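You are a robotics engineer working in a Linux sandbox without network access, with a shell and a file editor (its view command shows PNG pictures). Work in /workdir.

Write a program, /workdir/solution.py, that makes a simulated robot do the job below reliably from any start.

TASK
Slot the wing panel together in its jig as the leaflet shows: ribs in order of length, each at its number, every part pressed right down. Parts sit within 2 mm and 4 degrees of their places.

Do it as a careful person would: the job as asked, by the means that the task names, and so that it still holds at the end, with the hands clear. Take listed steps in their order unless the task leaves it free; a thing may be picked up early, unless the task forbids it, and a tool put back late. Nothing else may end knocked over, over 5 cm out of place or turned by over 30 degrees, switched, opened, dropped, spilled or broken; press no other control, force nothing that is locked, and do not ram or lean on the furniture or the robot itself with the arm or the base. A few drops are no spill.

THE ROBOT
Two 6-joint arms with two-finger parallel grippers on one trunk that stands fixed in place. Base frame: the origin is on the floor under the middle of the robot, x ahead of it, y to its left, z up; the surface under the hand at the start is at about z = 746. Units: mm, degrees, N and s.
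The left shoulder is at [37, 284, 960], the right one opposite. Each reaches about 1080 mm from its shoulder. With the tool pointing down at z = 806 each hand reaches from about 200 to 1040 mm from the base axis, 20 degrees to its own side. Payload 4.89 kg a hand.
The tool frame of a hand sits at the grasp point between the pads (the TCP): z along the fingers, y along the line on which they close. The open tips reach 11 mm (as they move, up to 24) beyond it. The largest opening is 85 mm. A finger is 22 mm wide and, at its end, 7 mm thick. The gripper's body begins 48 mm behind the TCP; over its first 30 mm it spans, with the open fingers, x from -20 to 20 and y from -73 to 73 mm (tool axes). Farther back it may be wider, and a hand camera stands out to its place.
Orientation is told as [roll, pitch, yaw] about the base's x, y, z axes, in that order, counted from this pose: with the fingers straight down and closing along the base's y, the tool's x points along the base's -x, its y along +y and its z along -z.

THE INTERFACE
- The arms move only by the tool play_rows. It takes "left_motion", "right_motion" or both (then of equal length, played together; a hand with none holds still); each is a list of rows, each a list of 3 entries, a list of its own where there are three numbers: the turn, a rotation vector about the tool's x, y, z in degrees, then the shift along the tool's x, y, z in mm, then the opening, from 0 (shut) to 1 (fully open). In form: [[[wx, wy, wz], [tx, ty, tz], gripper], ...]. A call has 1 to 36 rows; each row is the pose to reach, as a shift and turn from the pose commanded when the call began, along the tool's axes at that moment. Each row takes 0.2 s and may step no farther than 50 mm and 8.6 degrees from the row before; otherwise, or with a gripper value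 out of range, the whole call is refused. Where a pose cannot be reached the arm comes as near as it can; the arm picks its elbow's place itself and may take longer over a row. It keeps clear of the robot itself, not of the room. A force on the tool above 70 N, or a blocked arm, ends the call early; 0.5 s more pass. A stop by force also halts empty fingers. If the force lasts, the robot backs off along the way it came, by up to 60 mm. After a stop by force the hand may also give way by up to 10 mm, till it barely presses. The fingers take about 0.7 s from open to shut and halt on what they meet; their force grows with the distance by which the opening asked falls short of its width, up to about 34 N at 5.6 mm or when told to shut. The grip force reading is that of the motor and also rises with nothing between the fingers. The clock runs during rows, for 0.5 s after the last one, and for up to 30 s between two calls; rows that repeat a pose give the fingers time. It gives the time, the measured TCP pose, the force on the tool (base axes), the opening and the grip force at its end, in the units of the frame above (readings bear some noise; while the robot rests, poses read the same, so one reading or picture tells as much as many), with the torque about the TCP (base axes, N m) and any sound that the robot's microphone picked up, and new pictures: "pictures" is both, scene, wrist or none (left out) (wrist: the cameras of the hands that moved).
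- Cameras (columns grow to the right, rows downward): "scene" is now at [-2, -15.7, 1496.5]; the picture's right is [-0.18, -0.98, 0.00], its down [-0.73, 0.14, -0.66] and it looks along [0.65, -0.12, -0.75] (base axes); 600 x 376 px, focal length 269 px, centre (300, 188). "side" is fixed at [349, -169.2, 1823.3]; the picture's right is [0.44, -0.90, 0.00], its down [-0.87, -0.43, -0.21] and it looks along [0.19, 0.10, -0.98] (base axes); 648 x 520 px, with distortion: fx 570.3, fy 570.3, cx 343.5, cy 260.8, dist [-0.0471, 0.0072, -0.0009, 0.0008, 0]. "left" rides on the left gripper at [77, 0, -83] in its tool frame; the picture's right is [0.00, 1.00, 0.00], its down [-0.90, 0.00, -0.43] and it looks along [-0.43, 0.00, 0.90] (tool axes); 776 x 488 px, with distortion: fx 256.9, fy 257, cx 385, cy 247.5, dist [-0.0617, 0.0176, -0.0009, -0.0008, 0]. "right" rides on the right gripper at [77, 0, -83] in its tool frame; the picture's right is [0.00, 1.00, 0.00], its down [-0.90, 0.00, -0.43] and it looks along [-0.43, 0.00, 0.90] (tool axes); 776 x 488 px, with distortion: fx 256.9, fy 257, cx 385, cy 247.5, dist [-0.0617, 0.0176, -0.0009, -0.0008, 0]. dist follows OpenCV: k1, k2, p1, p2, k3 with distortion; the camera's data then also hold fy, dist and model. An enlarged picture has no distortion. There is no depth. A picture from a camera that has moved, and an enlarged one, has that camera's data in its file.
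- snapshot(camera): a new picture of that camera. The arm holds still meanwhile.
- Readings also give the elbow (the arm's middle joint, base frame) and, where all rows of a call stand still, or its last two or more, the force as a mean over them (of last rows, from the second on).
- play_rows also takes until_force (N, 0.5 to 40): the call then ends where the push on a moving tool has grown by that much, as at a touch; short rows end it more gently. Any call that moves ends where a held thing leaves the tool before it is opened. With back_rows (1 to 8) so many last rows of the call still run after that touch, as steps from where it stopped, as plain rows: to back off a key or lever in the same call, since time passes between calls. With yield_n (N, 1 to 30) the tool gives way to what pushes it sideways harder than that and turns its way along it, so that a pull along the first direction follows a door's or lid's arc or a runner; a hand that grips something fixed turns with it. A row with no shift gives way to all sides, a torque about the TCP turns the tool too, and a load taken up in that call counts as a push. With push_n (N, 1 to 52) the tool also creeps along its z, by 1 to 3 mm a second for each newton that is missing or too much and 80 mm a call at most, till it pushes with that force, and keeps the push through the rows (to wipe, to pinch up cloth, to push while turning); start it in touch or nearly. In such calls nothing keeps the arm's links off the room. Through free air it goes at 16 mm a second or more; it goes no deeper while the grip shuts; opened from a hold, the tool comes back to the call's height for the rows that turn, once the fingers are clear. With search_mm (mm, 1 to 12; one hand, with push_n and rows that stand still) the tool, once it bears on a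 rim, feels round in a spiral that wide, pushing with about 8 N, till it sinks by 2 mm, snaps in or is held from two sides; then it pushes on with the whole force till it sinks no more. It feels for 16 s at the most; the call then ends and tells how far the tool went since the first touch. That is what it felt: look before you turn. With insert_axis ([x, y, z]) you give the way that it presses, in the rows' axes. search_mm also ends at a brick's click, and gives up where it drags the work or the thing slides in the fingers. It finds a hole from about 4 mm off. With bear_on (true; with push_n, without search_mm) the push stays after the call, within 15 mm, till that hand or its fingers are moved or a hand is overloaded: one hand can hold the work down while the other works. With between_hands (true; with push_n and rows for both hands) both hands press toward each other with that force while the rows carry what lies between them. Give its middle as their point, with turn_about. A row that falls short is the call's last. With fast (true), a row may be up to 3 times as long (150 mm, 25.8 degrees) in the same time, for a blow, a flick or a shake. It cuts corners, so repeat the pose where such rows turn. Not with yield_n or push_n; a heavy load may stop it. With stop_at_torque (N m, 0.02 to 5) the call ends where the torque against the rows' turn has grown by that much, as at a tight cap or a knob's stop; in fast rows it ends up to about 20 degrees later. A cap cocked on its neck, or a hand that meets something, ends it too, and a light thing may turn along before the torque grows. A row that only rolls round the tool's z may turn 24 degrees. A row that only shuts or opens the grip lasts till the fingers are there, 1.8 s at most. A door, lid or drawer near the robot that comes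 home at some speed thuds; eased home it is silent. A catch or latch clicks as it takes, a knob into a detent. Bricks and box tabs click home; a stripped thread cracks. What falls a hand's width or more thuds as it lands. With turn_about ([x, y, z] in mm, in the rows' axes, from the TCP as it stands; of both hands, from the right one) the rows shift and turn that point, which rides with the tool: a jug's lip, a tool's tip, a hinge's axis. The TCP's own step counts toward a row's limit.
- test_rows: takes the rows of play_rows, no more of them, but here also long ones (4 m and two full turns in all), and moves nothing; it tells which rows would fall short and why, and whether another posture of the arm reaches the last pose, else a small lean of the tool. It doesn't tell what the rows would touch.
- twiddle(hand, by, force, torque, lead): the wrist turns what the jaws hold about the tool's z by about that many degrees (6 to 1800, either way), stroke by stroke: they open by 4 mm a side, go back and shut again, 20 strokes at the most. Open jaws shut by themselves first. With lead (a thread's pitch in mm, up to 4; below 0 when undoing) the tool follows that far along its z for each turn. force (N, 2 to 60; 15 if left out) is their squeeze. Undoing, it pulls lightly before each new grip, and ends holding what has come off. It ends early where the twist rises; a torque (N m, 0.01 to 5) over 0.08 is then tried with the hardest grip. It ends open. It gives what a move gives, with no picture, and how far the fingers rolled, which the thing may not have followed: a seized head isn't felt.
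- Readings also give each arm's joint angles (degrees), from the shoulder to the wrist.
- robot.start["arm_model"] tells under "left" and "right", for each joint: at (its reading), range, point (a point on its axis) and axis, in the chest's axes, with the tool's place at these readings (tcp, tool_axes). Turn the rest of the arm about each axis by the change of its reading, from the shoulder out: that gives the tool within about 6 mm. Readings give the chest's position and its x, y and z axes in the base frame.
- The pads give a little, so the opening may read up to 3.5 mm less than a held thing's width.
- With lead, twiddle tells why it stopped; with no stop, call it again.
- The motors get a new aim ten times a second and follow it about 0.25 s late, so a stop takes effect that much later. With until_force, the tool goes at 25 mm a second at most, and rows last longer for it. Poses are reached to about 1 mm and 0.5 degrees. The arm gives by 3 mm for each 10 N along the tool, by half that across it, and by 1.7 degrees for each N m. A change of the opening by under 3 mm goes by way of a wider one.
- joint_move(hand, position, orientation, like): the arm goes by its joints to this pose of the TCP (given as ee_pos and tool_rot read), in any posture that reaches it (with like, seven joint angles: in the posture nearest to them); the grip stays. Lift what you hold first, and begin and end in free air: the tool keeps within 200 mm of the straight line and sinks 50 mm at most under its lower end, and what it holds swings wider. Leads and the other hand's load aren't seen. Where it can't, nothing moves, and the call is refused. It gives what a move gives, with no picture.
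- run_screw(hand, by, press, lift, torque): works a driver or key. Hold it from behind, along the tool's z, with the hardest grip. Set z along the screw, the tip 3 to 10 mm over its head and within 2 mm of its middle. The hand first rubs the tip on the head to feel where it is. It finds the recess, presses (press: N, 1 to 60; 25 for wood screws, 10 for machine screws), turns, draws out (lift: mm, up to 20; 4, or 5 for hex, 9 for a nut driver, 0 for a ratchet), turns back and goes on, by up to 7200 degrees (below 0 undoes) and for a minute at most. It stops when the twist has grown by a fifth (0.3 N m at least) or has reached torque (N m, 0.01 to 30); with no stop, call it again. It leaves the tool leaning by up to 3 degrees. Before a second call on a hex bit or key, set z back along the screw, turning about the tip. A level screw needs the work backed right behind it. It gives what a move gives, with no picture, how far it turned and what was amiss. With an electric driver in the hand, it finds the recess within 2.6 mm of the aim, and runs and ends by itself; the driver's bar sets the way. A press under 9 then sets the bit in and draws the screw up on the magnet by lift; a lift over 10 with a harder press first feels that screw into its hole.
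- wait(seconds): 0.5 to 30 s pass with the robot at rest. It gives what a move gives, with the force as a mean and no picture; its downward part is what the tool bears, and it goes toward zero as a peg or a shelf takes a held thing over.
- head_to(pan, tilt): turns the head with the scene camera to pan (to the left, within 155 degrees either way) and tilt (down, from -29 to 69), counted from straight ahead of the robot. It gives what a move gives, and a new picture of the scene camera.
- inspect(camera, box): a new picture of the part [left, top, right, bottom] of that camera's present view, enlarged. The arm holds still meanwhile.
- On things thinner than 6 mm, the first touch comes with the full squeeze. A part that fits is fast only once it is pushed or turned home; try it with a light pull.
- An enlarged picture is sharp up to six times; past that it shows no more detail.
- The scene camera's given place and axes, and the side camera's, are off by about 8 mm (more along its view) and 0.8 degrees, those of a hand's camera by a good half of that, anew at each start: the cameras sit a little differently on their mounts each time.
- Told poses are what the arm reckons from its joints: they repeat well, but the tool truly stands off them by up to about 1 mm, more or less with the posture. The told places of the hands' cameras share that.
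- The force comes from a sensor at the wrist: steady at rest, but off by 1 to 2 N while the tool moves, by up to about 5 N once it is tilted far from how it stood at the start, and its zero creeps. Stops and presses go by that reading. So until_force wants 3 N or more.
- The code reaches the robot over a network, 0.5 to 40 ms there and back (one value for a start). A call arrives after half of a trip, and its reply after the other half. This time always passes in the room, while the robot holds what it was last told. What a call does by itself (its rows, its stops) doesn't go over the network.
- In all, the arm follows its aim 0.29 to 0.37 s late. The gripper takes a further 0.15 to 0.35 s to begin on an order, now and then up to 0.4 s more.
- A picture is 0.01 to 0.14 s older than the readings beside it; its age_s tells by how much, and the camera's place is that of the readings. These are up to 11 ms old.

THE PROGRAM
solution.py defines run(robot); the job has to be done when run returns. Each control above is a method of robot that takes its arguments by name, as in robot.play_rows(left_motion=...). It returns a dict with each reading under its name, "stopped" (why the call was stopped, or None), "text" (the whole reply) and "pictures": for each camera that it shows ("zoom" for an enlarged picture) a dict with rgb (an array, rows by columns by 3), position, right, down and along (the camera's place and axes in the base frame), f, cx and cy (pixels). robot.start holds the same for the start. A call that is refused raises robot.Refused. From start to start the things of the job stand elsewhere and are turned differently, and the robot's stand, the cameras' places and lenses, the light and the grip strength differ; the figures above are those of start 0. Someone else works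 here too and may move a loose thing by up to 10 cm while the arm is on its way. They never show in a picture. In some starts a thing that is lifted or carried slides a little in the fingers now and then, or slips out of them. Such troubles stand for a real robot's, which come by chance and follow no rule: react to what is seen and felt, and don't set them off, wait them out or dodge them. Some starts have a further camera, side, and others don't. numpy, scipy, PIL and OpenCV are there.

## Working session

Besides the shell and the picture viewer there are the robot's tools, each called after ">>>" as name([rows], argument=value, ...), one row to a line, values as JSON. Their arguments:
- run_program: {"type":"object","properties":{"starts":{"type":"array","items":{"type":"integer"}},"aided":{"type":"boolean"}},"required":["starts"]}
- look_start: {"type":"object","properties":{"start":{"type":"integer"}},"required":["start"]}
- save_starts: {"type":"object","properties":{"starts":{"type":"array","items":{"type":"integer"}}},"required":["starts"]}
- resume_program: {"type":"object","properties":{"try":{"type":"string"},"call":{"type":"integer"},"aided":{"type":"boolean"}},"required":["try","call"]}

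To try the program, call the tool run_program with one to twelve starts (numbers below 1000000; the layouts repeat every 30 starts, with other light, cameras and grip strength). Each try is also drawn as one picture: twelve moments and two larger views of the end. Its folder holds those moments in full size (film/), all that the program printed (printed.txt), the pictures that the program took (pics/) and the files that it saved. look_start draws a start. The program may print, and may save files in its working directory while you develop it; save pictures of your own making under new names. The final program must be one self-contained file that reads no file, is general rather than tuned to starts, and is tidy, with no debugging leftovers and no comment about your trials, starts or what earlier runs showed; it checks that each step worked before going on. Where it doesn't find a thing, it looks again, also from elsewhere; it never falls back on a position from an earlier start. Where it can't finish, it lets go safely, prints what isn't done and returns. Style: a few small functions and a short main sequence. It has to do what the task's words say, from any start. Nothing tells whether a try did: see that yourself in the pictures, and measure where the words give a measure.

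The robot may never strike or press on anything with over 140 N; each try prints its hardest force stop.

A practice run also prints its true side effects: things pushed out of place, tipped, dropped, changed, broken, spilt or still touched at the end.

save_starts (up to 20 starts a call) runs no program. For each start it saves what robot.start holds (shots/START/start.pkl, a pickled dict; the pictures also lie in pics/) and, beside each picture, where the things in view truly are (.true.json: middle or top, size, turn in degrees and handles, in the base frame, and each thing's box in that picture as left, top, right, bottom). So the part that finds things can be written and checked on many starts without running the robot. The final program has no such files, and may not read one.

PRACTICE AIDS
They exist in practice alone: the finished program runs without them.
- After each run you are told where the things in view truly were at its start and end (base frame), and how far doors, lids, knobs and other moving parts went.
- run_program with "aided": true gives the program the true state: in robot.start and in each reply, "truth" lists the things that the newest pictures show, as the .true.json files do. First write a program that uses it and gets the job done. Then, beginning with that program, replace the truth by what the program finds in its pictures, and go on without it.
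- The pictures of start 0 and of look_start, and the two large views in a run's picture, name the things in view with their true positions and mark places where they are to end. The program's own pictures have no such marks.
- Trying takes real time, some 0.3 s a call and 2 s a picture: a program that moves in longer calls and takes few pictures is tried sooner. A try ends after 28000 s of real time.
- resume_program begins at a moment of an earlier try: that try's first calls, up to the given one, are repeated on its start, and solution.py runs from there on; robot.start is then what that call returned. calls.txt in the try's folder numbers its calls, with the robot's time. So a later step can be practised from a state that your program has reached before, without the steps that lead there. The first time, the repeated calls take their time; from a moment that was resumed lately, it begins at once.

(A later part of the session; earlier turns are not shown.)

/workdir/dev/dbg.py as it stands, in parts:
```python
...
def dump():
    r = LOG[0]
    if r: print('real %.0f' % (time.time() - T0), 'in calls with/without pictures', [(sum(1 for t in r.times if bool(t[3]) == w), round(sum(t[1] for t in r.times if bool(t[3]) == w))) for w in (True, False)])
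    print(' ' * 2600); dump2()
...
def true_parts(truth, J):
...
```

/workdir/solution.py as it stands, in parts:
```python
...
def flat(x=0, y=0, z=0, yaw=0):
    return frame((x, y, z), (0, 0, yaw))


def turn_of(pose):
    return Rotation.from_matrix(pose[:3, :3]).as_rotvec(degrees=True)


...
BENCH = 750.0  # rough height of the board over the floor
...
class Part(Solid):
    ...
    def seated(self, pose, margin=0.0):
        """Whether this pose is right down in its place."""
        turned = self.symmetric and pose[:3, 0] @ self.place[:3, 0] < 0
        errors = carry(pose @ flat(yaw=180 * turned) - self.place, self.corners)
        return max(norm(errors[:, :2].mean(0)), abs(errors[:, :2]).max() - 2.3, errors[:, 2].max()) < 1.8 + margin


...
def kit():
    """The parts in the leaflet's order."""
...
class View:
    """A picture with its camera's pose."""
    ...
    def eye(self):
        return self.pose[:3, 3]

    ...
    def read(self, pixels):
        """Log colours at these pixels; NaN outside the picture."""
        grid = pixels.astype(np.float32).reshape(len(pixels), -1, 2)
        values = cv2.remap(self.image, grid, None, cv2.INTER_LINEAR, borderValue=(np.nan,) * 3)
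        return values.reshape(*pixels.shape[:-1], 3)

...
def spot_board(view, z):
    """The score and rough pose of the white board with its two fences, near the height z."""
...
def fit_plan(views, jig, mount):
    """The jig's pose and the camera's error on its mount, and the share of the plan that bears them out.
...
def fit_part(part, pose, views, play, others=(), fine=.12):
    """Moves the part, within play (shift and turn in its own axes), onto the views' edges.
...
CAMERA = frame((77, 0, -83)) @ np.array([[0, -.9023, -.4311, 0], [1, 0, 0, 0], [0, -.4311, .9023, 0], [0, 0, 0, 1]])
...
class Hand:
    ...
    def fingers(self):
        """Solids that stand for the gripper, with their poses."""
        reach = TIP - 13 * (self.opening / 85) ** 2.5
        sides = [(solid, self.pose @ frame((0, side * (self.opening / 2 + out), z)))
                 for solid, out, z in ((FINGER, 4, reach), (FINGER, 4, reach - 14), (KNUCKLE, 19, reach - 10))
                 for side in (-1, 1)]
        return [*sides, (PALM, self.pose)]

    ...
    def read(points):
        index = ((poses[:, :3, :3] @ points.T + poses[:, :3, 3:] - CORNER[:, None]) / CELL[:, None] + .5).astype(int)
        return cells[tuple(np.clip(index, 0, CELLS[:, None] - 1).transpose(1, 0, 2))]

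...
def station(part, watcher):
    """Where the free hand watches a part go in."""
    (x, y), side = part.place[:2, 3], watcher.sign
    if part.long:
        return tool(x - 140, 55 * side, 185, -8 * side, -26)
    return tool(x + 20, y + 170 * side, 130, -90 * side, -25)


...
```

View /workdir/dev/m47.png

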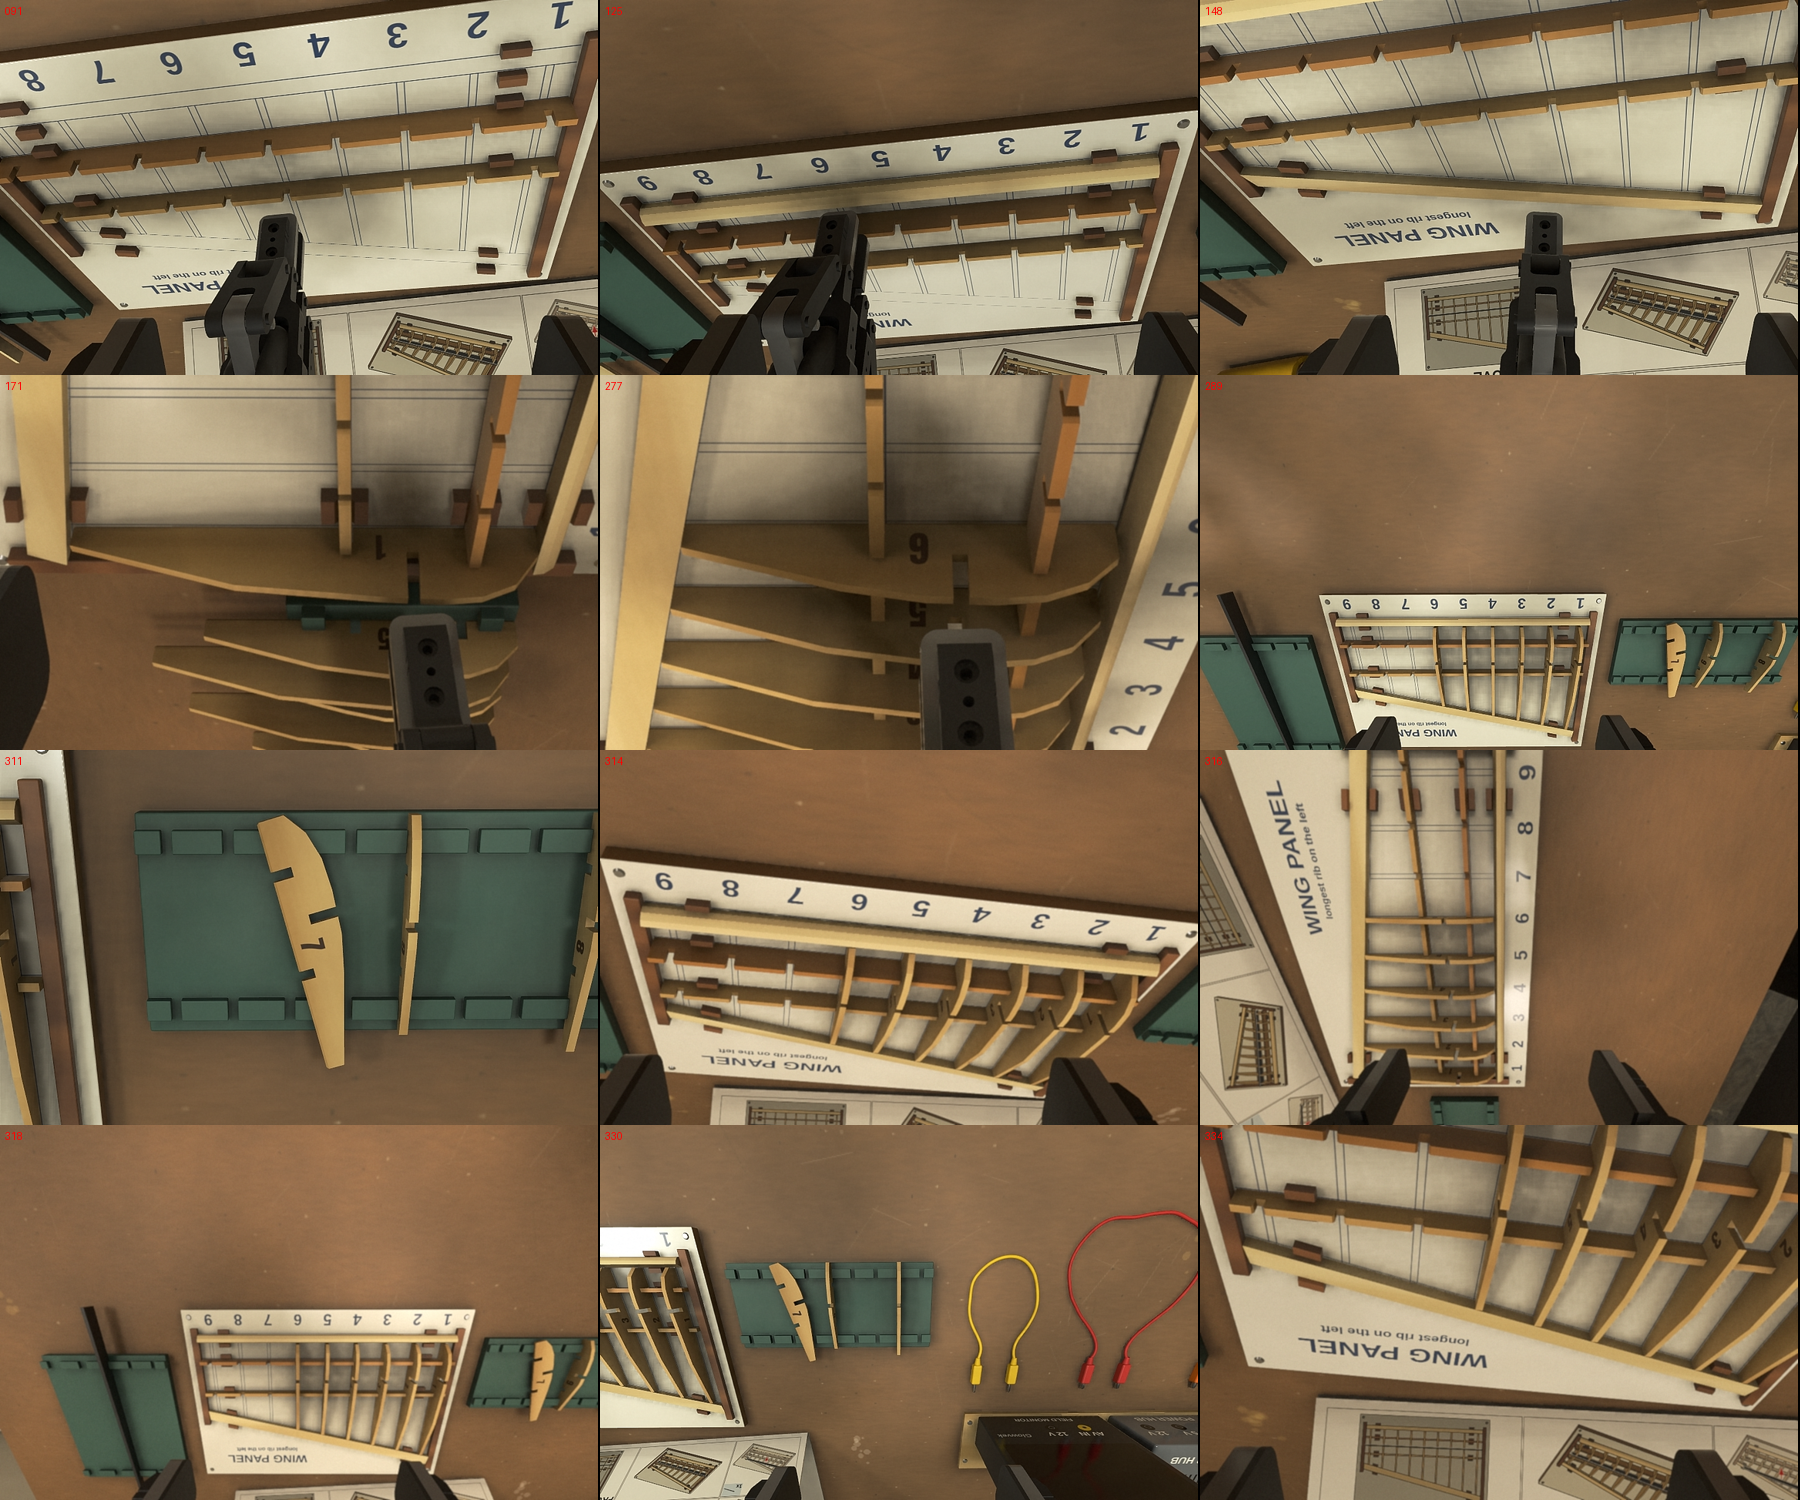

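```bash
cd /workdir && cat runs/047_start398/pics/303_zoom.json; echo; cat runs/047_start398/pics/001_right.json; echo; cat dev/resume.py | head -40; sed -n '/^def reach_down/,/^def close_on/p' solution.py
```

```text
{"position": [514.6, 461.0, 1114.5], "right": [0.0018, 1.0, 0.0006], "down": [0.9043, -0.0019, 0.4268], "along": [0.4268, -0.0003, -0.9043], "f": 367.1, "cx": 382.1, "cy": 371.5, "age_s": 0.037}
{"position": [576.6, -72.6, 1022.8], "right": [-0.0333, 0.9994, 0.0001], "down": [0.9025, 0.0301, 0.4296], "along": [0.4293, 0.0143, -0.9031], "f": 256.9, "cx": 385.0, "cy": 247.5, "fy": 257.0, "dist": [-0.0617, 0.0176, -0.0009, -0.0008, 0], "model": "radial", "age_s": 0.029}
exec(open('/workdir/dev/lib.py').read()); exec(open('/workdir/dev/dbg.py').read())
import sys,base64
L=pickle.load(open('/workdir/runs/'+sys.argv[1]+'/views.pkl','rb')); N=int(sys.argv[2])
hands=[e for e in L if e['tag']=='hands'][0]['hands']; st=[e for e in L if e['tag']=='state' and e['n']<=N][-1]
print('state of call',st['n'],[n for n,v in st['parts'].items() if v[1]])
blob=base64.b64encode(pickle.dumps((hands,st['parts'],pickle.load(open('/workdir/shots/0/start.pkl','rb'))['arm_model']))).decode()
open('/workdir/dev/res.py','w').write(f'''
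import base64
_H,_P,_A=pickle.loads(base64.b64decode("{blob}")); _kit=kit
def kit():
    parts=_kit()
    for p in parts: p.pose,p.done,p.last=(*_P[p.name],None)[:3]
    return parts
def set_up(robot):
    robot.start=dict(robot.start,arm_model=_A,pictures={{s:robot.r.snapshot(camera=s)["pictures"][s] for s in ("left","right")}}); robot.start.setdefault("chest position",[0,0,960]); robot.n={N}
    hands=[Hand(robot,s,np.eye(4)) for s in ("left","right")]
    for h,o,d in zip(hands,hands[::-1],_H): h.other=o; h.__dict__.update(d); h.calibrated=True; h.gap=min(85,h.opening)
    return hands
''')
def reach_down(hand, part, grip, others):
    """Lowers the open fingers beside the part; if something is in their way, goes back up."""
    goal = part.pose @ grip.pose
    over = goal @ frame((0, 0, -grip.depth - 5))
    view = hand.look(over, carry(over, [[-20, 0, 35], [110, 0, 35]]), gap=grip.width + 8)
    across = abs(part.pose[:3, :3].T @ over[:3, 1])
    pose, sides, _ = fit_part(part, part.pose, [view], np.r_[2 * across, 0, 0, 0], others)
    confirm(part, pose, sides, 1)
    hand.move(goal, stride=5, until_force=8 if grip.seats else 4)
    x, y, z = hand.pose[:3, 3]
    short = min((inv(hand.pose) @ goal)[2, 3], z - TIP - (0 if over_board(x, y) else TABLE))
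    if short > grip.slack:
        hand.move(over, stride=15)
    return short <= grip.slack


def close_on(hand, part, pose, grip):
```

```bash
cd /workdir && cat > dev/t32.py <<'E'
import sys,glob,json,os,pickle
from multiprocessing import Pool
from PIL import Image
exec(open('/workdir/solution.py').read())
def load(f):
    d=json.load(open(f[:-4]+'.json')); d['rgb']=np.array(Image.open(f).convert('RGB')); return d
class H(Hand):
    def __init__(s,side): s.side=side; s.sign=1 if side=='left' else -1; s.opening=85.
def calib(run):
    fs=sorted(glob.glob(run+'/pics/*.png')); out={}
    z=BENCH
    for side in ('right','left'):
        i=[k for k,f in enumerate(fs) if f.endswith(side+'.png') and '/000_' not in f][0]
        _,jig=spot_board(View(load(fs[i])),z)
        views=[View(load(f)) for f in fs[i+1:i+6]]
        fits=[fit_plan(views,*fit_plan(views[:1],jig@flat(y=y),np.eye(4))[:2]) for y in range(-38,39,19)]
        out[side]=max(fits,key=lambda f:f[2])
    return out
def one(run):
    cal=calib(run); parts=kit(); rows=[]; seen=set()
    for f in sorted(glob.glob(run+'/pics/*_zoom.png'))[10:]:
        d=json.load(open(f[:-4]+'.json'))
        for side,(jig,mount,_) in cal.items():
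            h=H(side); h.jig=jig; h.mount=mount
            for p in parts:
                if norm((jig@station(p,h)@CAMERA)[:3,3]-d['position'])<3:
                    if not p.long or p.name=='top spar': seen.add(p.name)
                    if p.name in ('leading edge','trailing edge') and seen:
                        v=View(load(f)); v.pose=inv(jig)@v.told@mount
                        h.told=v.told@inv(CAMERA); v.blinds=h.fingers()
                        rows.append((f,side,p.name,sorted(seen),v.pose,h.pose))
    return rows
if __name__=='__main__':
    runs=sorted(glob.glob('runs/046_*')+glob.glob('runs/047_*'))
    with Pool(6) as P: R=sum(P.map(one,runs),[])
    pickle.dump(R,open('dev/t32.pkl','wb')); print(len(R))
E
time OMP_NUM_THREADS=1 python dev/t32.py
cat > dev/t33.py <<'E'
exec(open('/workdir/dev/t32.py').read().split('def one')[0])
R=pickle.load(open('dev/t32.pkl','rb')); parts=kit(); P={p.name:p for p in parts}
def view_of(r):
    f,side,name,seen,vp,hp=r
    v=View(load(f)); v.pose=vp; h=H(side); h.jig=np.eye(4); h.told=hp; v.blinds=h.fingers()
    return v,P[name],[(p,p.place) for p in parts if p.name!=name and (p.name in seen or p in parts[:4])]
if __name__=='__main__':
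  for r in R:
    v,p,others=view_of(r)
    pose,s,e=fit_part(p,p.place,[v],(3,.5,6,.5,2,.4),others)
    d=inv(p.place)@pose
    print(r[0][9:27],r[1][0],p.name[:5],len(r[3]),'%.2f %.2f'%(s,e),p.seated(pose),d[:3,3].round(1),turn_of(d).round(1),'' if s>.7 and e>.45 and p.seated(pose) else 'FAIL')
E
python dev/t33.py
```

```text
75
start300/pics/302_ r leadi 5 0.99 0.81 True [ 0.   0.5 -0.1] [0.2 0.  0.1] 
start300/pics/304_ r trail 5 0.96 0.79 True [-0.2  0.2  0.4] [-0.1 -0.1  0.1] 
start300/pics/449_ r leadi 10 1.00 0.91 True [ 0.8  0.5 -0.4] [ 0.3 -0.   0.1] 
start300/pics/451_ r trail 10 0.96 0.90 True [-0.5  0.4 -0.3] [ 0.  -0.1  0.1] 
start301/pics/358_ r leadi 8 0.99 0.91 True [0.5 0.4 0.1] [ 0.   0.  -0.1] 
start301/pics/361_ r trail 8 0.96 0.90 True [-0.4  0.3  0.6] [-0.1  0.  -0.1] 
start301/pics/424_ r trail 10 0.96 0.90 True [-0.5  0.4  0.5] [-0.1 -0.1  0.1] 
start302/pics/333_ l leadi 7 0.98 0.91 True [-0.4  0.5  0. ] [ 0.4  0.  -0. ] 
start302/pics/335_ l trail 7 0.98 0.93 True [-0.2  0.4  0.5] [-0.1 -0.  -0.1] 
start302/pics/419_ l leadi 10 0.97 0.81 True [-0.1  0.4 -0. ] [-0.3  0.1 -0.1] 
start302/pics/421_ l trail 10 0.97 0.93 True [-0.1  0.2  0.3] [ 0.   0.  -0.1] 
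start303/pics/388_ r leadi 10 0.95 0.81 True [-1.2  0.   0.3] [-0. -0. -0.] 
start303/pics/390_ r trail 10 0.96 1.00 True [-0.1 -0.1  0.8] [0.1 0.  0. ] 
start304/pics/395_ r leadi 10 1.00 0.81 True [-0.4  0.5  0.1] [ 0.3 -0.  -0. ] 
start304/pics/397_ r trail 10 0.97 0.84 True [-0.3  0.3  0.8] [-0.1 -0.   0. ] 
start306/pics/313_ l leadi 7 0.97 1.00 True [ 0.4  0.5 -0.5] [0.3 0.  0. ] 
start306/pics/315_ l trail 7 0.99 0.90 True [0.2 0.  0.1] [-0.  -0.   0.1] 
start306/pics/400_ l leadi 10 0.98 0.81 True [ 0.6  0.5 -0.2] [0.4 0.  0. ] 
start306/pics/403_ l trail 10 0.97 0.90 True [-0.4  0.4  0.2] [0.1 0.  0.1] 
start309/pics/377_ r leadi 10 0.94 0.81 True [-0.5  0.1  0.5] [-0.2  0.  -0.1] 
start309/pics/379_ r trail 10 0.96 1.00 True [0.  0.2 0.4] [ 0.1 -0.  -0.1] 
start312/pics/374_ r leadi 10 0.99 0.91 True [-0.4  0.4  0.3] [ 0.3 -0.  -0.2] 
start312/pics/376_ r trail 10 0.95 0.84 True [-0.8  0.2  0.2] [-0.1 -0.1  0.1] 
start313/pics/397_ r leadi 10 0.92 1.00 True [0.4 0.4 0.3] [ 0.  -0.  -0.1] 
start313/pics/399_ r trail 10 0.92 1.00 True [-0.1  0.   0.7] [ 0.1  0.  -0. ] 
start314/pics/387_ r leadi 10 0.92 0.81 True [-0.   0.1  0.4] [-0.3 -0.  -0.2] 
start314/pics/389_ r trail 10 0.96 0.93 True [0.  0.  0.2] [ 0.2 -0.  -0.1] 
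start319/pics/467_ r leadi 10 0.99 0.81 True [-1.2  0.4  0. ] [ 0.4 -0.   0. ] 
start319/pics/469_ r trail 10 0.95 0.93 True [-1.   0.2  0.3] [-0.1 -0.   0.1] 
start321/pics/387_ r leadi 10 0.99 0.81 True [-0.2  0.3  0.5] [ 0.4  0.  -0. ] 
start321/pics/389_ r trail 10 0.97 0.93 True [-0.4 -0.   0.6] [-0.   0.   0.1] 
start335/pics/375_ l leadi 10 0.91 1.00 True [-0.7  0.2 -0.2] [-0.3  0.  -0.1] 
start335/pics/377_ l trail 10 0.96 0.93 True [-0.6  0.3  0.3] [0.1 0.  0.2] 
start367/pics/376_ r leadi 10 0.95 0.81 True [-0.5  0.4  0.2] [-0.1  0.  -0.1] 
start367/pics/378_ r trail 10 0.97 0.86 True [-0.5 -0.1  0.7] [ 0.1 -0.2  0.1] 
start398/pics/306_ r leadi 6 0.99 0.38 True [-1.2  0.4 -0.7] [-0.4  0.  -0.1] FAIL
start398/pics/308_ r trail 6 0.97 1.00 True [0.1 0.4 0.1] [-0.1 -0.1 -0. ] 
start398/pics/314_ r leadi 6 0.99 0.38 True [-1.4  0.4 -0.9] [-0.4 -0.  -0.1] FAIL
start398/pics/334_ r trail 6 0.97 0.93 True [0.  0.3 0.2] [-0.1 -0.  -0.1] 
start398/pics/366_ r trail 6 0.97 1.00 True [-0.   0.4 -0.2] [-0.2 -0.1  0. ] 
start398/pics/380_ r leadi 6 0.72 0.56 True [-1.4 -0.2 -3.2] [ 0.  -0.4  0.3] 
start398/pics/389_ r leadi 6 0.95 0.81 True [-0.7  0.2  0.2] [-0.2  0.  -0.1] 
start398/pics/460_ r leadi 8 1.00 0.91 True [-0.7  0.3  0.1] [ 0.   0.  -0.2] 
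start398/pics/462_ r trail 8 0.97 1.00 True [0.  0.4 0.2] [-0.1  0.  -0.1] 
start398/pics/521_ r leadi 10 0.99 0.81 True [-0.7  0.5 -0. ] [-0.1 -0.  -0.2] 
start398/pics/523_ r trail 10 0.96 1.00 True [-0.2  0.4 -0.1] [-0.1 -0.1  0.1] 
start430/pics/396_ r leadi 10 0.99 1.00 True [-0.5  0.5  0.1] [ 0.4  0.  -0.1] 
start430/pics/398_ r trail 10 0.96 1.00 True [-0.5  0.1  0.8] [ 0.  -0.  -0.1] 
start461/pics/392_ r leadi 10 0.99 0.81 True [-0.5  0.4  0.1] [ 0.2  0.  -0.1] 
start461/pics/394_ r trail 10 0.96 0.86 True [-0.9 -0.1  0.7] [ 0.1  0.  -0.1] 
start495/pics/208_ r leadi 1 0.93 0.91 True [0.  0.  0.3] [-0.3 -0.   0. ] 
start495/pics/210_ r trail 1 0.95 0.84 True [-0.7  0.4  0.6] [-0.1 -0.  -0.2] 
start495/pics/284_ r leadi 3 0.94 0.91 True [-0.1  0.2  0.4] [-0.3  0.  -0. ] 
start495/pics/287_ r trail 3 0.94 0.86 True [-0.4  0.   0.5] [-0.1 -0.  -0.2] 
start495/pics/455_ r leadi 10 0.99 0.91 True [-0.1  0.4  0.1] [ 0.4 -0.  -0.1] 
start495/pics/457_ r trail 10 0.97 0.93 True [-0.4  0.1  0.8] [ 0.1  0.  -0.1] 
start526/pics/428_ l trail 10 0.98 0.93 True [-0.1  0.1  0.3] [ 0.1 -0.   0.1] 
start557/pics/322_ r leadi 7 0.93 1.00 True [0.5 0.1 0.5] [-0.3  0.  -0.1] 
start557/pics/324_ r trail 7 0.96 0.93 True [-0.1 -0.3  0.6] [ 0.1 -0.2  0.2] 
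start557/pics/404_ r leadi 10 0.93 1.00 True [0.4 0.1 0.5] [-0.1  0.  -0.1] 
start557/pics/406_ r trail 10 0.96 0.93 True [-0.1 -0.3  0.7] [ 0.1 -0.2  0.1] 
start592/pics/310_ r leadi 6 0.92 0.91 True [-0.6  0.4  0. ] [-0.3 -0.  -0. ] 
start592/pics/312_ r trail 6 0.97 0.90 True [-0.6  0.1  0. ] [0. 0. 0.] 
start592/pics/433_ r leadi 10 0.99 1.00 True [-0.3  0.5 -0.6] [ 0.4  0.  -0.1] 
start592/pics/435_ r trail 10 0.97 0.77 True [-0.7  0.1  0.3] [ 0.1 -0.   0.1] 
start623/pics/273_ l leadi 5 1.00 0.81 True [ 0.4  0.5 -0.1] [0.2 0.  0.1] 
start623/pics/275_ l trail 5 0.97 0.93 True [-0.6  0.   0.6] [-0.  -0.   0.1] 
start623/pics/402_ l leadi 10 1.00 0.81 True [ 0.3  0.5 -0.1] [0.2 0.  0.1] 
start623/pics/404_ l trail 10 0.98 1.00 True [-0.4  0.1  0.5] [-0.   0.1  0.1] 
start656/pics/362_ r leadi 8 0.95 0.91 True [-0.5  0.3  0.1] [-0.1 -0.  -0.1] 
start656/pics/364_ r trail 8 0.96 0.93 True [-0.6 -0.1  0.8] [ 0.1  0.  -0.1] 
start656/pics/427_ r leadi 10 0.96 0.81 True [-0.4  0.2  0.5] [ 0.  -0.  -0.1] 
start656/pics/429_ r trail 10 0.96 0.93 True [-0.8 -0.3  0.6] [ 0.2 -0.2  0.1] 
start688/pics/389_ r leadi 10 1.00 0.91 True [ 0.2  0.5 -0.3] [0.4 0.  0. ] 
start688/pics/391_ r trail 10 0.95 1.00 True [ 0.1 -0.1  0.5] [-0. -0.  0.] 
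real	3m7.726s
user	4m23.060s
sys	0m26.729s
```

```bash
cd /workdir && cat dev/dbg.py | cut -c1-220 | head -70; ls -d runs/*/views.pkl | wc -l; ls -d runs/*/views.pkl | tail -40 | tr '\n' ' '
```

```text
# ---- development helpers
import pickle, time
np.set_printoptions(precision=2, suppress=True, linewidth=170)
def draw(view, items, others=()):
    im = np.clip(np.exp(view.image) - 12, 0, 255).astype(np.uint8)
    im = cv2.resize(im, None, fx=2, fy=2, interpolation=cv2.INTER_CUBIC)
    for part, pose in items:
        m = seen_edges(part, pose, view, others)
        for u in view.pixels(carry(pose, part.points[m])):
            cv2.circle(im, tuple(int(round(a)) for a in (u * 2 + .5) * 4), 5, (0, 80, 255), -1, cv2.LINE_AA, 2)
    return im[..., ::-1]
def p6(T): return np.r_[T[:3, 3], turn_of(T)]
class Logger:
    def __init__(s, robot):
        s.r = robot; s.start = robot.start; s.Refused = robot.Refused; s.truth = list(robot.start.get('truth', [])); s.seen = []; s.n = 0; s.times = []; s.last = robot.start
    armed = None; fails = (None, 0)
    def arm(s, hand):
        if DROPS.get(hand.part.name): s.armed = DROPS[hand.part.name].pop(0)
    def trouble(s, parts):
        key = sum(p.done for p in parts); s.fails = (key, s.fails[1] + 1 if s.fails[0] == key else 1)
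        print('TROUBLE', s.n, 'real %.0f' % (time.time() - T0))
        s.state(parts)
        return s.fails[1] > PATIENCE
    def state(s, parts):
        VIEWS.append(dict(tag='state', views=[], n=s.n, parts={p.name: (p.pose, p.done, p.last) for p in parts}))
    def __getattr__(s, name):
        def call(**kw):
            cut = None
            if name == 'play_rows' and s.armed is not None:
                key = [k for k in kw if k.endswith('_motion')][0]; rows = kw[key]; cut = int(s.armed * (len(rows) - 1)); s.armed = None
                kw[key] = [[a, b, g if i < cut else .35] for i, (a, b, g) in enumerate(rows)][:cut + 4]
            t0 = time.time(); r = getattr(s.r, name)(**kw); s.n += 1
            if cut is not None: r['stopped'] = 'INDUCED: the held thing left the tool'
            s.times.append((name, time.time() - t0, r.get('t', 0), len(r.get('pictures') or ())))
            if r.get('truth'): s.truth = r['truth']
            if 't' in r: s.last = r
            if r.get('truth'): s.seen = s.seen[-200:] + r['truth']
            snd = [l[:160] for l in r['text'].split('\n') if name in ('play_rows', 'wait') and not l.startswith(('left', 'right', 'chest', 'head', 't:', 'stopped', 'pictures', 'truth')) and l.strip()]
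            snd = [l for l in snd if 'since the first touch' not in l]
            if (r.get("stopped") and "as was asked" not in r["stopped"] and 'it sank' not in r['stopped']) or snd: print('   [%d t=%s]' % (s.n, r.get('t')), str(r.get('stopped'))[:150], snd)
            return r
        return call
VIEWS = []
def keep(tag, views, **kw):
    out = []
    for v in views:
        d = dict(v.__dict__); d['image'] = cv2.imencode('.png', np.round(np.exp(v.image) - 12).astype(np.uint8))[1]
        d['blinds'] = [([FINGER, KNUCKLE, PALM].index(a), b) for a, b in v.blinds]
        out.append(d)
    VIEWS.append(dict(tag=tag, views=out, **kw))
DROPS = {}; PATIENCE = 8; T0 = time.time()
def dump():
    r = LOG[0]
    if r: print('real %.0f' % (time.time() - T0), 'in calls with/without pictures', [(sum(1 for t in r.times if bool(t[3]) == w), round(sum(t[1] for t in r.times if bool(t[3]) == w))) for w in (True, False)])
    print(' ' * 2600); dump2()
def dump2(): pickle.dump(VIEWS, open('views.pkl', 'wb'))
def load(run):
    L = pickle.load(open(run + '/views.pkl', 'rb'))
    for e in L:
        vs = []
        for d in e['views']:
            v = View.__new__(View); v.__dict__.update(d)
            v.image = np.log(cv2.imdecode(d['image'], 1).astype(np.float32) + 12)
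            v.blinds = [([FINGER, KNUCKLE, PALM][a], b) for a, b in d['blinds']]
            vs.append(v)
        e['views'] = vs
    return L
def true_parts(truth, J):
    out = {}
    for t in truth:
69
runs/031_start34/views.pkl runs/031_start46/views.pkl runs/031_start57/views.pkl runs/032_start9/views.pkl runs/033_start11/views.pkl runs/034_start41/views.pkl runs/041_start202/views.pkl runs/041_start203/views.pkl runs/041_start215/views.pkl runs/041_start220/views.pkl runs/041_start227/views.pkl runs/041_start237/views.pkl runs/041_start239/views.pkl runs/041_start248/views.pkl runs/041_start259/views.pkl runs/041_start266/views.pkl runs/041_start74/views.pkl runs/041_start83/views.pkl runs/042_start220/views.pkl runs/042_start237/views.pkl runs/042_start239/views.pkl runs/042_start248/views.pkl runs/042_start259/views.pkl runs/042_start266/views.pkl runs/042_start74/views.pkl runs/042_start83/views.pkl runs/043_start83/views.pkl runs/044_start83/views.pkl runs/045_start100/views.pkl runs/045_start102/views.pkl runs/045_start104/views.pkl runs/045_start107/views.pkl runs/045_start109/views.pkl runs/045_start112/views.pkl runs/045_start114/views.pkl runs/045_start118/views.pkl runs/045_start125/views.pkl runs/045_start133/views.pkl runs/045_start237/views.pkl runs/045_start83/views.pkl 
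```

```bash
cd /workdir && sed -n 70,110p dev/dbg.py | cut -c1-260; grep -h ' after' runs/045_start100/printed.txt | head -3 | cut -c1-220
```

```text
    for t in truth:
        n = t['name'].replace(' strip', '')
        if n == 'wing rib':
            L = max(t['size']); n = 'rib %d' % round((180 - L) / 9); T = flat(*t['centre'][:2], t['foot_top_z'][0], t['yaw'] + 90) @ flat(45.4 - L / 2)
        elif 'spar' in n or 'edge' in n:
            T = flat(*t['centre'][:2], t['foot_top_z'][0], t['yaw'] + 180)
        else: continue
        out[n] = (inv(J) @ T, t['tilt'], t['foot_top_z'])
    return out
LOG = [None]
def note(tag, views, pose=None, ref=None, *shares):
    r = LOG[0]
    if views: keep(tag, views, pose=pose, ref=ref, truth=list(r.truth) if r else None, n=r and r.n)
    print('%4d %5.0f %-22s' % (r.n if r else 0, r.last['t'] if r else 0, tag), p6(inv(ref) @ pose) if ref is not None else '', *['%.2f' % s for s in shares])
def report(views, lost, hands):
    VIEWS.append(dict(tag='hands', views=[], hands=[{k: getattr(h, k) for k in ('jig', 'mount', 'base')} for h in hands]))
    r = LOG[0]; T = true_parts(r.seen, hands[1].jig) if r else {}; r.seen = []
    keep('survey', views, truth=T, n=r.n, jig=hands[1].jig, found={p.name: p.pose for p in lost})
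    for p in lost:
        if p.pose is None: print('  LOST', p.name); continue
        odd = p.merit < 1.75 or abs(roll_of(p.pose)) > 2 or abs(p.pose[2, 0]) > .02 or len(lost) < 3
        if p.name in T:
            d = p6(inv(T[p.name][0]) @ p.pose); odd |= abs(d[:3]).max() > 2.5 or (abs(d[5]) > 2 and not p.symmetric)
        if odd: print('  FOUND', p.name, '%.2f' % p.merit, p.pose[:3, 3], Rotation.from_matrix(p.pose[:3, :3]).as_euler('xyz', degrees=True), T[p.name][0][:3, 3] if p.name in T else '', T[p.name][1:] if p.name in T else '')
  66   150 main spar after        [ 0.44 -0.17  0.21  0.35 -0.11 -0.02] 0.97 0.79
  88   192 rear spar after        [ 0.6   0.3   0.09 -0.05 -0.03 -0.16] 0.98 0.80
 114   249 leading edge after     [ 0.51 -0.12  0.07 -0.25  0.   -0.29] 0.91 1.00
```

```bash
cd /workdir && cat > dev/t34.py <<'E'
exec(open('/workdir/dev/lib.py').read()); exec(open('/workdir/dev/dbg.py').read())
import glob,re
P={p.name:p for p in kit()}
rows=[]
for run in sorted(glob.glob('runs/0[2-4][0-9]_*/views.pkl')):
    d=run[:-10]
    if int(d[5:8])<28: continue
    L=pickle.load(open(run,'rb'))
    lines={}
    for l in open(d+'/printed.txt'):
        m=re.match(r'\s*(\d+)\s+\d+ (.*) after\s+\[(.*)\] (\S+) (\S+)',l)
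        if m: lines[int(m[1])]=(m[2],np.array(m[3].split(),float),float(m[4]),float(m[5]))
    H=[e for e in L if e['tag']=='hands']
    if not H: continue
    J=H[0]['hands'][1]['jig']
    for e in L:
        if e['tag'].endswith(' after') and e['n'] in lines:
            name,dd,s,en=lines[e['n']]; p=P[name]; T=true_parts(e['truth'],J).get(name)
            if T is None: good=None; info=''
            else:
                off=(T[0]-p.place)[:3,3]; good=bool(norm(off[:2])<2.2 and abs(T[2][1]-J[2,3]-p.place[2,3]-p.height)<1.6 and T[1]<3); info=(off.round(1),T[1],round(T[2][1]-J[2,3]-p.place[2,3]-p.height,1))
            rows.append((d[5:],e['n'],name,s,en,p.seated(e['pose']),dd,good,info))
pickle.dump(rows,open('dev/t34.pkl','wb'))
print(len(rows),sum(r[7] is True for r in rows))
print('--- not truly seated'); 
for r in rows:
    if r[7] is not True: print(*r)
print('--- truly seated, weak')
for r in rows:
    if r[7] is True and (r[3]<.78 or r[4]<.55 or not r[5] or r[6][2]<-1.2): print(*r[:7])
E
python dev/t34.py | cut -c1-190 | head -90
```

```text
421 405
--- not truly seated
031_start34 223 rib 3 0.97 0.84 True [-0.04 -0.41 -0.37 -0.2  -0.2  -0.12] False (array([ 1. , -2.4, -0.5]), 0, np.float64(-0.5))
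031_start34 245 rib 4 0.96 0.77 True [-0.21 -0.4  -0.6  -0.3  -0.2  -0.08] False (array([ 0.5, -2.4, -0.5]), 0, np.float64(-0.5))
031_start57 156 rib 2 0.98 0.95 True [-0.21 -0.2   0.09 -0.45  0.   -0.16] False (array([-1.3,  2. , -0.1]), 0, np.float64(-0.1))
042_start259 255 rib 6 0.85 1.0 True [ 0.33 -0.41  1.43  0.15 -0.06 -0.11] False (array([ 1.9, -1.4,  0.1]), 0, np.float64(0.1))
042_start259 335 rib 9 0.84 0.62 True [-0.   -0.15  1.43  0.15  0.   -0.04] False (array([ 1.9, -1.4,  0.1]), 0, np.float64(0.1))
042_start266 272 rib 7 0.79 0.83 True [-0.16 -0.45 -0.09  0.15  0.09  0.24] False (array([-2.2, -1.1, -0.2]), 0, np.float64(-0.2))
042_start83 313 rear spar 0.94 0.53 True [ 0.12  0.4   0.59 -0.15 -0.1  -0.34] False (array([-3.9, -0.5,  0. ]), 1, np.float64(7.0))
042_start83 315 leading edge 0.59 0.69 True [ 0.67 -0.35 -1.69 -0.4  -0.31  0.3 ] False (array([ 8.1, -0.5,  1. ]), 58, np.float64(5.0))
042_start83 389 rear spar 0.93 0.47 True [ 0.04  0.4   1.24 -0.15  0.04 -0.23] False (array([-2.9, -0.5,  0. ]), 1, np.float64(7.0))
042_start83 391 leading edge 0.6 0.62 True [ 1.03 -0.35 -1.89 -0.4  -0.37  0.37] False (array([ 8.1, -0.5,  2. ]), 62, np.float64(5.0))
043_start83 245 leading edge 0.58 0.75 True [ 1.22 -0.25 -1.8  -0.4  -0.37  0.39] False (array([ 8.1, -0.5,  2. ]), 58, np.float64(5.0))
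043_start83 249 leading edge 0.6 0.56 True [ 1.14 -0.34 -1.78 -0.35 -0.38  0.35] False (array([ 8.1, -0.5,  2. ]), 58, np.float64(5.0))
044_start83 245 leading edge 0.56 0.66 True [ 1.26 -0.23 -2.06 -0.4  -0.33  0.35] False (array([ 8.1, -0.5,  2. ]), 58, np.float64(5.0))
044_start83 249 leading edge 0.59 0.56 True [ 1.44 -0.28 -2.19 -0.35 -0.2   0.18] False (array([ 8.1, -0.5,  2. ]), 58, np.float64(5.0))
045_start102 205 leading edge 0.95 0.69 True [-0.    0.5  -0.03 -0.45 -0.01 -0.04] False (array([-0.1,  0.1,  0.2]), 15, np.float64(2.2))
045_start102 255 leading edge 0.95 0.59 True [-0.33  0.43  0.03 -0.4   0.   -0.04] False (array([-0.1,  0.1,  0.2]), 14, np.float64(2.2))
--- truly seated, weak
028_start5 754 rib 7 0.67 0.98 True [ 0.   -0.   -0.46  0.05  1.4  -0.08]
030_start13 271 rib 8 0.66 0.8 True [-0.03  0.18 -0.33  0.05  1.76  0.19]
030_start49 311 rib 8 0.73 0.93 True [ 0.   -0.05 -0.6   0.15  1.31  0.16]
031_start34 320 rib 8 0.71 0.75 True [ 0.18  0.15 -0.6   0.05  1.21  0.16]
031_start46 218 rib 6 0.91 0.48 True [-0.12 -0.38 -0.    0.15 -0.11  0.28]
031_start57 269 rib 8 0.77 0.77 True [ 0.1   0.18  0.03 -0.2  -0.   -0.04]
042_start259 297 rib 8 0.8 0.41 False [ 0.04 -0.35  1.66  0.05 -0.51 -0.04]
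042_start259 315 rib 8 0.7 0.56 True [-0.23  0.08  1.16 -0.    0.15  0.27]
042_start74 304 rib 7 0.66 0.88 True [ 0.34  0.3  -0.41  0.    1.37  0.03]
042_start74 325 rib 8 0.65 0.81 True [ 0.21 -0.08  0.04  0.05  1.31 -0.07]
044_start83 696 rib 7 0.76 0.94 True [-0.03 -0.25  0.53  0.    0.19  0.13]
044_start83 715 rib 8 0.71 0.94 True [ 0.16  0.1   0.24 -0.05  1.6  -0.16]
045_start102 358 rib 8 0.74 0.77 True [-0.03 -0.05  0.6   0.15 -0.13  0.07]
045_start112 176 rib 1 0.9 0.44 True [-0.56  0.06 -0.2  -0.2   0.22 -0.34]
045_start112 329 rib 6 0.88 0.47 True [ 0.42 -0.37  0.36  0.05 -0.89  0.3 ]
045_start118 293 rib 8 0.74 0.86 True [ 0.22 -0.2   0.37 -0.05  0.36 -0.  ]
045_start125 278 rib 8 0.67 1.0 True [ 0.07 -0.   -0.38  0.25  1.29  0.05]
045_start133 299 rib 8 0.76 0.78 True [ 0.14  0.3   0.23  0.    0.   -0.28]
045_start237 290 rib 8 0.74 0.94 True [ 0.27 -0.15  0.14  0.15  1.37 -0.13]
045_start83 238 rib 6 0.76 0.77 True [-0.    0.4   0.6   0.1  -0.12  0.36]
045_start83 256 rib 7 0.74 0.94 True [ 0.44 -0.26  0.74  0.1   0.23  0.27]
045_start83 276 rib 8 0.76 0.75 True [ 0.33  0.15  1.06  0.15  0.4  -0.04]
```

```bash
cd /workdir && cat > dev/t35.py <<'E'
exec(open('/workdir/dev/lib.py').read()); exec(open('/workdir/dev/dbg.py').read())
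import glob
L=pickle.load(open('runs/045_start102/views.pkl','rb'))
last=None
for e in L:
    if isinstance(e.get('truth'),list):
        for t in e['truth']:
            if 'leading' in t['name']:
                k=(t['centre'],t['tilt'],t['foot_top_z'],t['yaw'])
                if k!=last: print(e['n'],e['tag'],k)
                last=k
print('worst tilt / top error of long parts and ribs in the last truth of every logged run')
for run in sorted(glob.glob('runs/04[1-5]_*/views.pkl')):
    L=pickle.load(open(run,'rb')); S=[e for e in L if e['tag']=='survey']
    if not S: continue
    T=S[-1]['truth']; print(run[5:-10],{n:v[1] for n,v in T.items() if v[1]>1}, end=' | ')
E
python dev/t35.py | cut -c1-2500; grep -n 'leading edge' runs/045_start102/printed.txt | cut -c1-150
```

```text
38 main spar look ([760.0, -357.0, 758.0], 0, [752.0, 764.0], 0.0)
86 leading edge held ([635.0, -30.0, 772.0], 1, [764.0, 780.0], -90.0)
95 leading edge after ([635.0, -30.0, 758.0], 0, [752.0, 764.0], -90.0)
178 rib 3 after ([634.0, -30.0, 759.0], 15, [752.0, 766.0], -90.0)
255 leading edge after ([634.0, -30.0, 759.0], 14, [752.0, 766.0], -90.0)
297 rib 5 after ([635.0, -30.0, 758.0], 0, [752.0, 764.0], -90.0)
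worst tilt / top error of long parts and ribs in the last truth of every logged run
19:  77   168 leading edge look      [0.23 0.65 0.   0.   0.   0.02] 0.99 1.00
20:  79   170 leading edge look      [-0.    0.15  0.    0.    0.    0.  ] 0.94 1.00
21:  80   172 leading edge reach     [ 0.12 -0.3  -0.39  0.2   0.1  -0.16] 5.30 10.00 19.00
22:  86   182 leading edge held      [-0.04 -0.05 -1.72 -0.35 -0.12 -0.38] 0.87 1.00
24:  89   188 leading edge down      [-0.24 -0.37  4.78  0.15  0.18 -0.05]
25:  90   194 leading edge search    [ 0.99 -1.19 -0.46  0.54  0.98 -0.36]
26:  92   196 leading edge press     [-0.01 -1.16 -0.46  0.54  0.98 -0.46]
27:  95   200 leading edge after     [-0.63 -0.23  0.47 -0.3   0.   -0.05] 0.97 1.00
68: 202   385 leading edge check     [ 0.74  1.14 -0.82 -2.97 -0.17  0.04] 0.67 0.44
69: 205   393 leading edge after     [-0.    0.5  -0.03 -0.45 -0.01 -0.04] 0.95 0.69
99: 252   478 leading edge check     [-0.11  1.25  1.9  -0.16 -0.08  0.03] 0.75 0.66
100: 255   487 leading edge after     [-0.33  0.43  0.03 -0.4   0.   -0.04] 0.95 0.59
157: 381   715 leading edge check     [ 1.63  0.36 -1.95  4.72  0.13  0.04] 0.79 0.61
158: 384   723 leading edge after     [ 0.16  0.1   0.23 -0.2   0.   -0.04] 0.92 0.91
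180: 417   800 leading edge check     [-0.55  0.67  0.3   4.41  0.02  0.02] 0.85 0.69
181: 420   808 leading edge after     [ 0.27  0.17  0.3  -0.2   0.   -0.04] 0.94 0.91
215: 490   930 leading edge check     [-0.4   0.41  0.67  3.71  0.08  0.08] 0.79 0.72
216: 493   938 leading edge after     [-0.03  0.1   0.32 -0.25  0.   -0.01] 0.93 0.91Traceback (most recent call last):
  File "/workdir/dev/t35.py", line 16, in <module>
    T=S[-1]['truth']; print(run[5:-10],{n:v[1] for n,v in T.items() if v[1]>1}, end=' | ')
                                                          ^^^^^^^
AttributeError: 'list' object has no attribute 'items'
```

```bash
cd /workdir && cat > dev/t35.py <<'E'
import glob,pickle
n=0
for run in sorted(glob.glob('runs/0[234]*/views.pkl')):
    L=pickle.load(open(run,'rb')); seq={}
    started=False
    for e in L:
        if e['tag']=='trailing edge after': started=True
        if started and isinstance(e.get('truth'),list):
            for t in e['truth']:
                if 'edge' in t['name'] or t['name'] in ('main spar','rear spar'):
                    s=seq.setdefault(t['name'],[])
                    if not s or s[-1][0]!=t['tilt']: s.append((t['tilt'],e['tag'],e.get('n')))
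    n+=started
    odd={k:v for k,v in seq.items() if max(x[0] for x in v)>=1}
    if odd: print(run[5:-10],odd)
print(n,'runs')
E
python dev/t35.py | cut -c1-600
```

```text
020_start10 {'main spar': [(0, 'trailing edge after', 109), (1, 'rib 5 after', 205), (0, 'rib 6 after', 227)]}
020_start27 {'main spar': [(0, 'trailing edge after', 117), (2, 'rib 2 after', 156), (0, 'rib 3 after', 175)]}
020_start8 {'main spar': [(0, 'trailing edge after', 100), (1, 'rib 6 after', 216), (0, 'rib 7 after', 236)]}
023_start1 {'rear spar': [(0, 'trailing edge after', 133), (1, 'trailing edge held', 769), (0, 'trailing edge held', 779)], 'trailing edge strip': [(0, 'trailing edge after', 133), (1, 'trailing edge held', 408), (2, 'trailing edge held', 427), (0, 'trailing edge look', 456), (2, 'trailing edge held', 464), (0, 'trailing edge look', 486), (1, 'trailing edge held', 528), (2, 'trailing edge held', 538), (1, 'trailing edge held', 548), (0, 'top spar look', 577), (1, 'trailing edge held', 636), (2, 'trailing edge held', 656), (0, 'trailing edge look', 685), (1, 'trailing edge held', 711), (0, 'tra
031_start34 {'main spar': [(0, 'trailing edge after', 164), (1, 'rib 9 after', 377), (0, 'top spar after', 483)]}
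031_start57 {'rear spar': [(0, 'trailing edge after', 119), (1, 'rib 3 after', 176), (0, 'rib 4 after', 193)]}
042_start220 {'main spar': [(0, 'trailing edge after', 133), (10, 'rib 1 held', 155), (0, 'rib 1 after', 164)], 'rear spar': [(0, 'trailing edge after', 133), (9, 'rib 1 held', 155), (0, 'rib 1 after', 164)], 'leading edge strip': [(0, 'trailing edge after', 133), (15, 'rib 1 held', 155), (0, 'rib 1 after', 164)]}
042_start266 {'main spar': [(0, 'trailing edge after', 132), (1, 'rib 2 after', 173), (0, 'rib 3 after', 193)]}
042_start74 {'main spar': [(0, 'trailing edge after', 131), (9, 'rib 1 held', 151), (0, 'rib 1 after', 159), (2, 'rib 3 after', 226), (0, 'rib 4 after', 246), (1, 'rib 6 after', 284), (0, 'rib 7 after', 304)], 'rear spar': [(0, 'trailing edge after', 131), (1, 'rib 5 after', 265), (0, 'rib 6 after', 284)], 'leading edge strip': [(0, 'trailing edge after', 131), (15, 'rib 8 after', 325), (14, 'rib 9 after', 346)]}
042_start83 {'main spar': [(0, 'trailing edge after', 154), (7, 'rib 2 held', 274), (10, 'rib 2 held', 282), (0, 'rib 2 held', 290), (5, 'rib 2 held', 336), (0, 'rib 2 held', 356), (1, 'rib 2 held', 414), (0, 'rib 2 held', 424)], 'rear spar': [(0, 'trailing edge after', 154), (1, 'rib 2 held', 264), (0, 'rib 2 held', 282), (1, 'rib 2 held', 290), (2, 'rib 2 held', 346), (1, 'rib 2 held', 356), (0, 'rib 2 held', 414)], 'leading edge strip': [(0, 'trailing edge after', 154), (62, 'rib 1 after', 175), (55, 'rib 2 held', 197), (58, 'rib 2 held', 205), (59, 'rib 2 held', 213), (58, 'rib 2 held', 22
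043_start83 {'leading edge strip': [(58, 'trailing edge after', 247)]}
044_start83 {'rear spar': [(0, 'trailing edge after', 247), (1, 'rib 6 after', 675), (0, 'rib 7 after', 696)], 'leading edge strip': [(58, 'trailing edge after', 247), (57, 'trailing edge after', 316), (56, 'leading edge look', 335), (100, 'leading edge held', 375), (159, 'leading edge held', 386), (117, 'trailing edge after', 414), (158, 'leading edge held', 428), (165, 'leading edge held', 439), (117, 'trailing edge after', 467), (68, 'leading edge held', 481), (28, 'leading edge held', 492), (0, 'trailing edge after', 515), (45, 'leading edge held', 528), (0, 'trailing edge after', 551)]}
045_start100 {'rear spar': [(0, 'trailing edge after', 135), (2, 'rib 3 after', 195), (0, 'rib 4 after', 245)]}
045_start102 {'leading edge strip': [(0, 'trailing edge after', 118), (15, 'rib 3 after', 178), (14, 'leading edge after', 255), (0, 'rib 5 after', 297)]}
045_start237 {'main spar': [(0, 'trailing edge after', 130), (1, 'rib 4 after', 210), (0, 'rib 5 after', 231)]}
045_start83 {'main spar': [(0, 'trailing edge after', 113), (1, 'rib 8 after', 276), (0, 'rib 9 after', 297)]}
36 runs
```

```bash
cd /workdir && cat > dev/t36.py <<'E'
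exec(open('/workdir/dev/lib.py').read()); exec(open('/workdir/dev/dbg.py').read())
import glob
parts=kit(); names=[p.name for p in parts]
# the check run on places that are still empty
for run in sorted(glob.glob('runs/045_*'))[:7]:
    L=load(run); out=[]; seen=set()
    for e in L:
        if e['tag'].endswith(' after') and e['tag'] not in seen:
            seen.add(e['tag']); k=names.index(e['tag'][:-6])
            if k in (3,12,13): continue
            p=parts[k+1]; others=[(q,q.place) for q in parts[:k+1]]
            pose,s,en=fit_part(p,p.place,e['views'],(3,.5,6,.5,2,.4),others)
            out.append('%s %.2f/%.2f%s'%(p.name[:1]+p.name[-1],s,en,'*' if p.seated(pose) else ''))
    print(run[5:],' '.join(out))
E
python dev/t36.py
```

```text
045_start100 rr 0.38/0.56* le 0.31/0.75* te 0.41/0.63* r2 0.42/0.36* r3 0.47/0.29* r4 0.51/0.28* r5 0.49/0.49* r6 0.41/0.51 r7 0.46/0.37* r8 0.49/0.47 r9 0.48/0.36
045_start102 rr 0.31/0.54* le 0.51/0.62 te 0.47/0.58 r2 0.39/0.27* r3 0.32/0.41* r4 0.36/0.36* r5 0.40/0.40* r6 0.31/0.17 r7 0.29/0.40 r8 0.44/0.19 r9 0.40/0.45
045_start104 rr 0.31/0.44* le 0.31/0.50 te 0.61/0.82* r2 0.35/0.40* r3 0.36/0.43 r4 0.40/0.47 r5 0.42/0.21* r6 0.46/0.14* r7 0.44/0.52 r8 0.56/0.40 r9 0.46/0.28
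045_start107 rr 0.31/0.49* le 0.51/0.75* te 0.56/0.61* r2 0.35/0.31* r3 0.30/0.21* r4 0.36/0.24* r5 0.43/0.24* r6 0.41/0.22* r7 0.38/0.25* r8 0.41/0.20* r9 0.43/0.13
045_start109 rr 0.33/0.43* le 0.52/0.62 te 0.47/0.75 r2 0.36/0.34* r3 0.34/0.11 r4 0.38/0.29* r5 0.35/0.26* r6 0.42/0.18* r7 0.38/0.28* r8 0.35/0.41 r9 0.39/0.38*
045_start112 rr 0.30/0.39* le 0.52/0.75* te 0.62/0.71* r2 0.42/0.39* r3 0.39/0.46* r4 0.45/0.36* r5 0.42/0.39 r6 0.39/0.25* r7 0.34/0.12 r8 0.44/0.17 r9 0.41/0.50
045_start114 rr 0.31/0.44* le 0.51/0.75* te 0.51/0.86* r2 0.38/0.56* r3 0.44/0.38 r4 0.39/0.37 r5 0.42/0.31* r6 0.41/0.51 r7 0.41/0.36* r8 0.38/0.41* r9 0.50/0.07*
```

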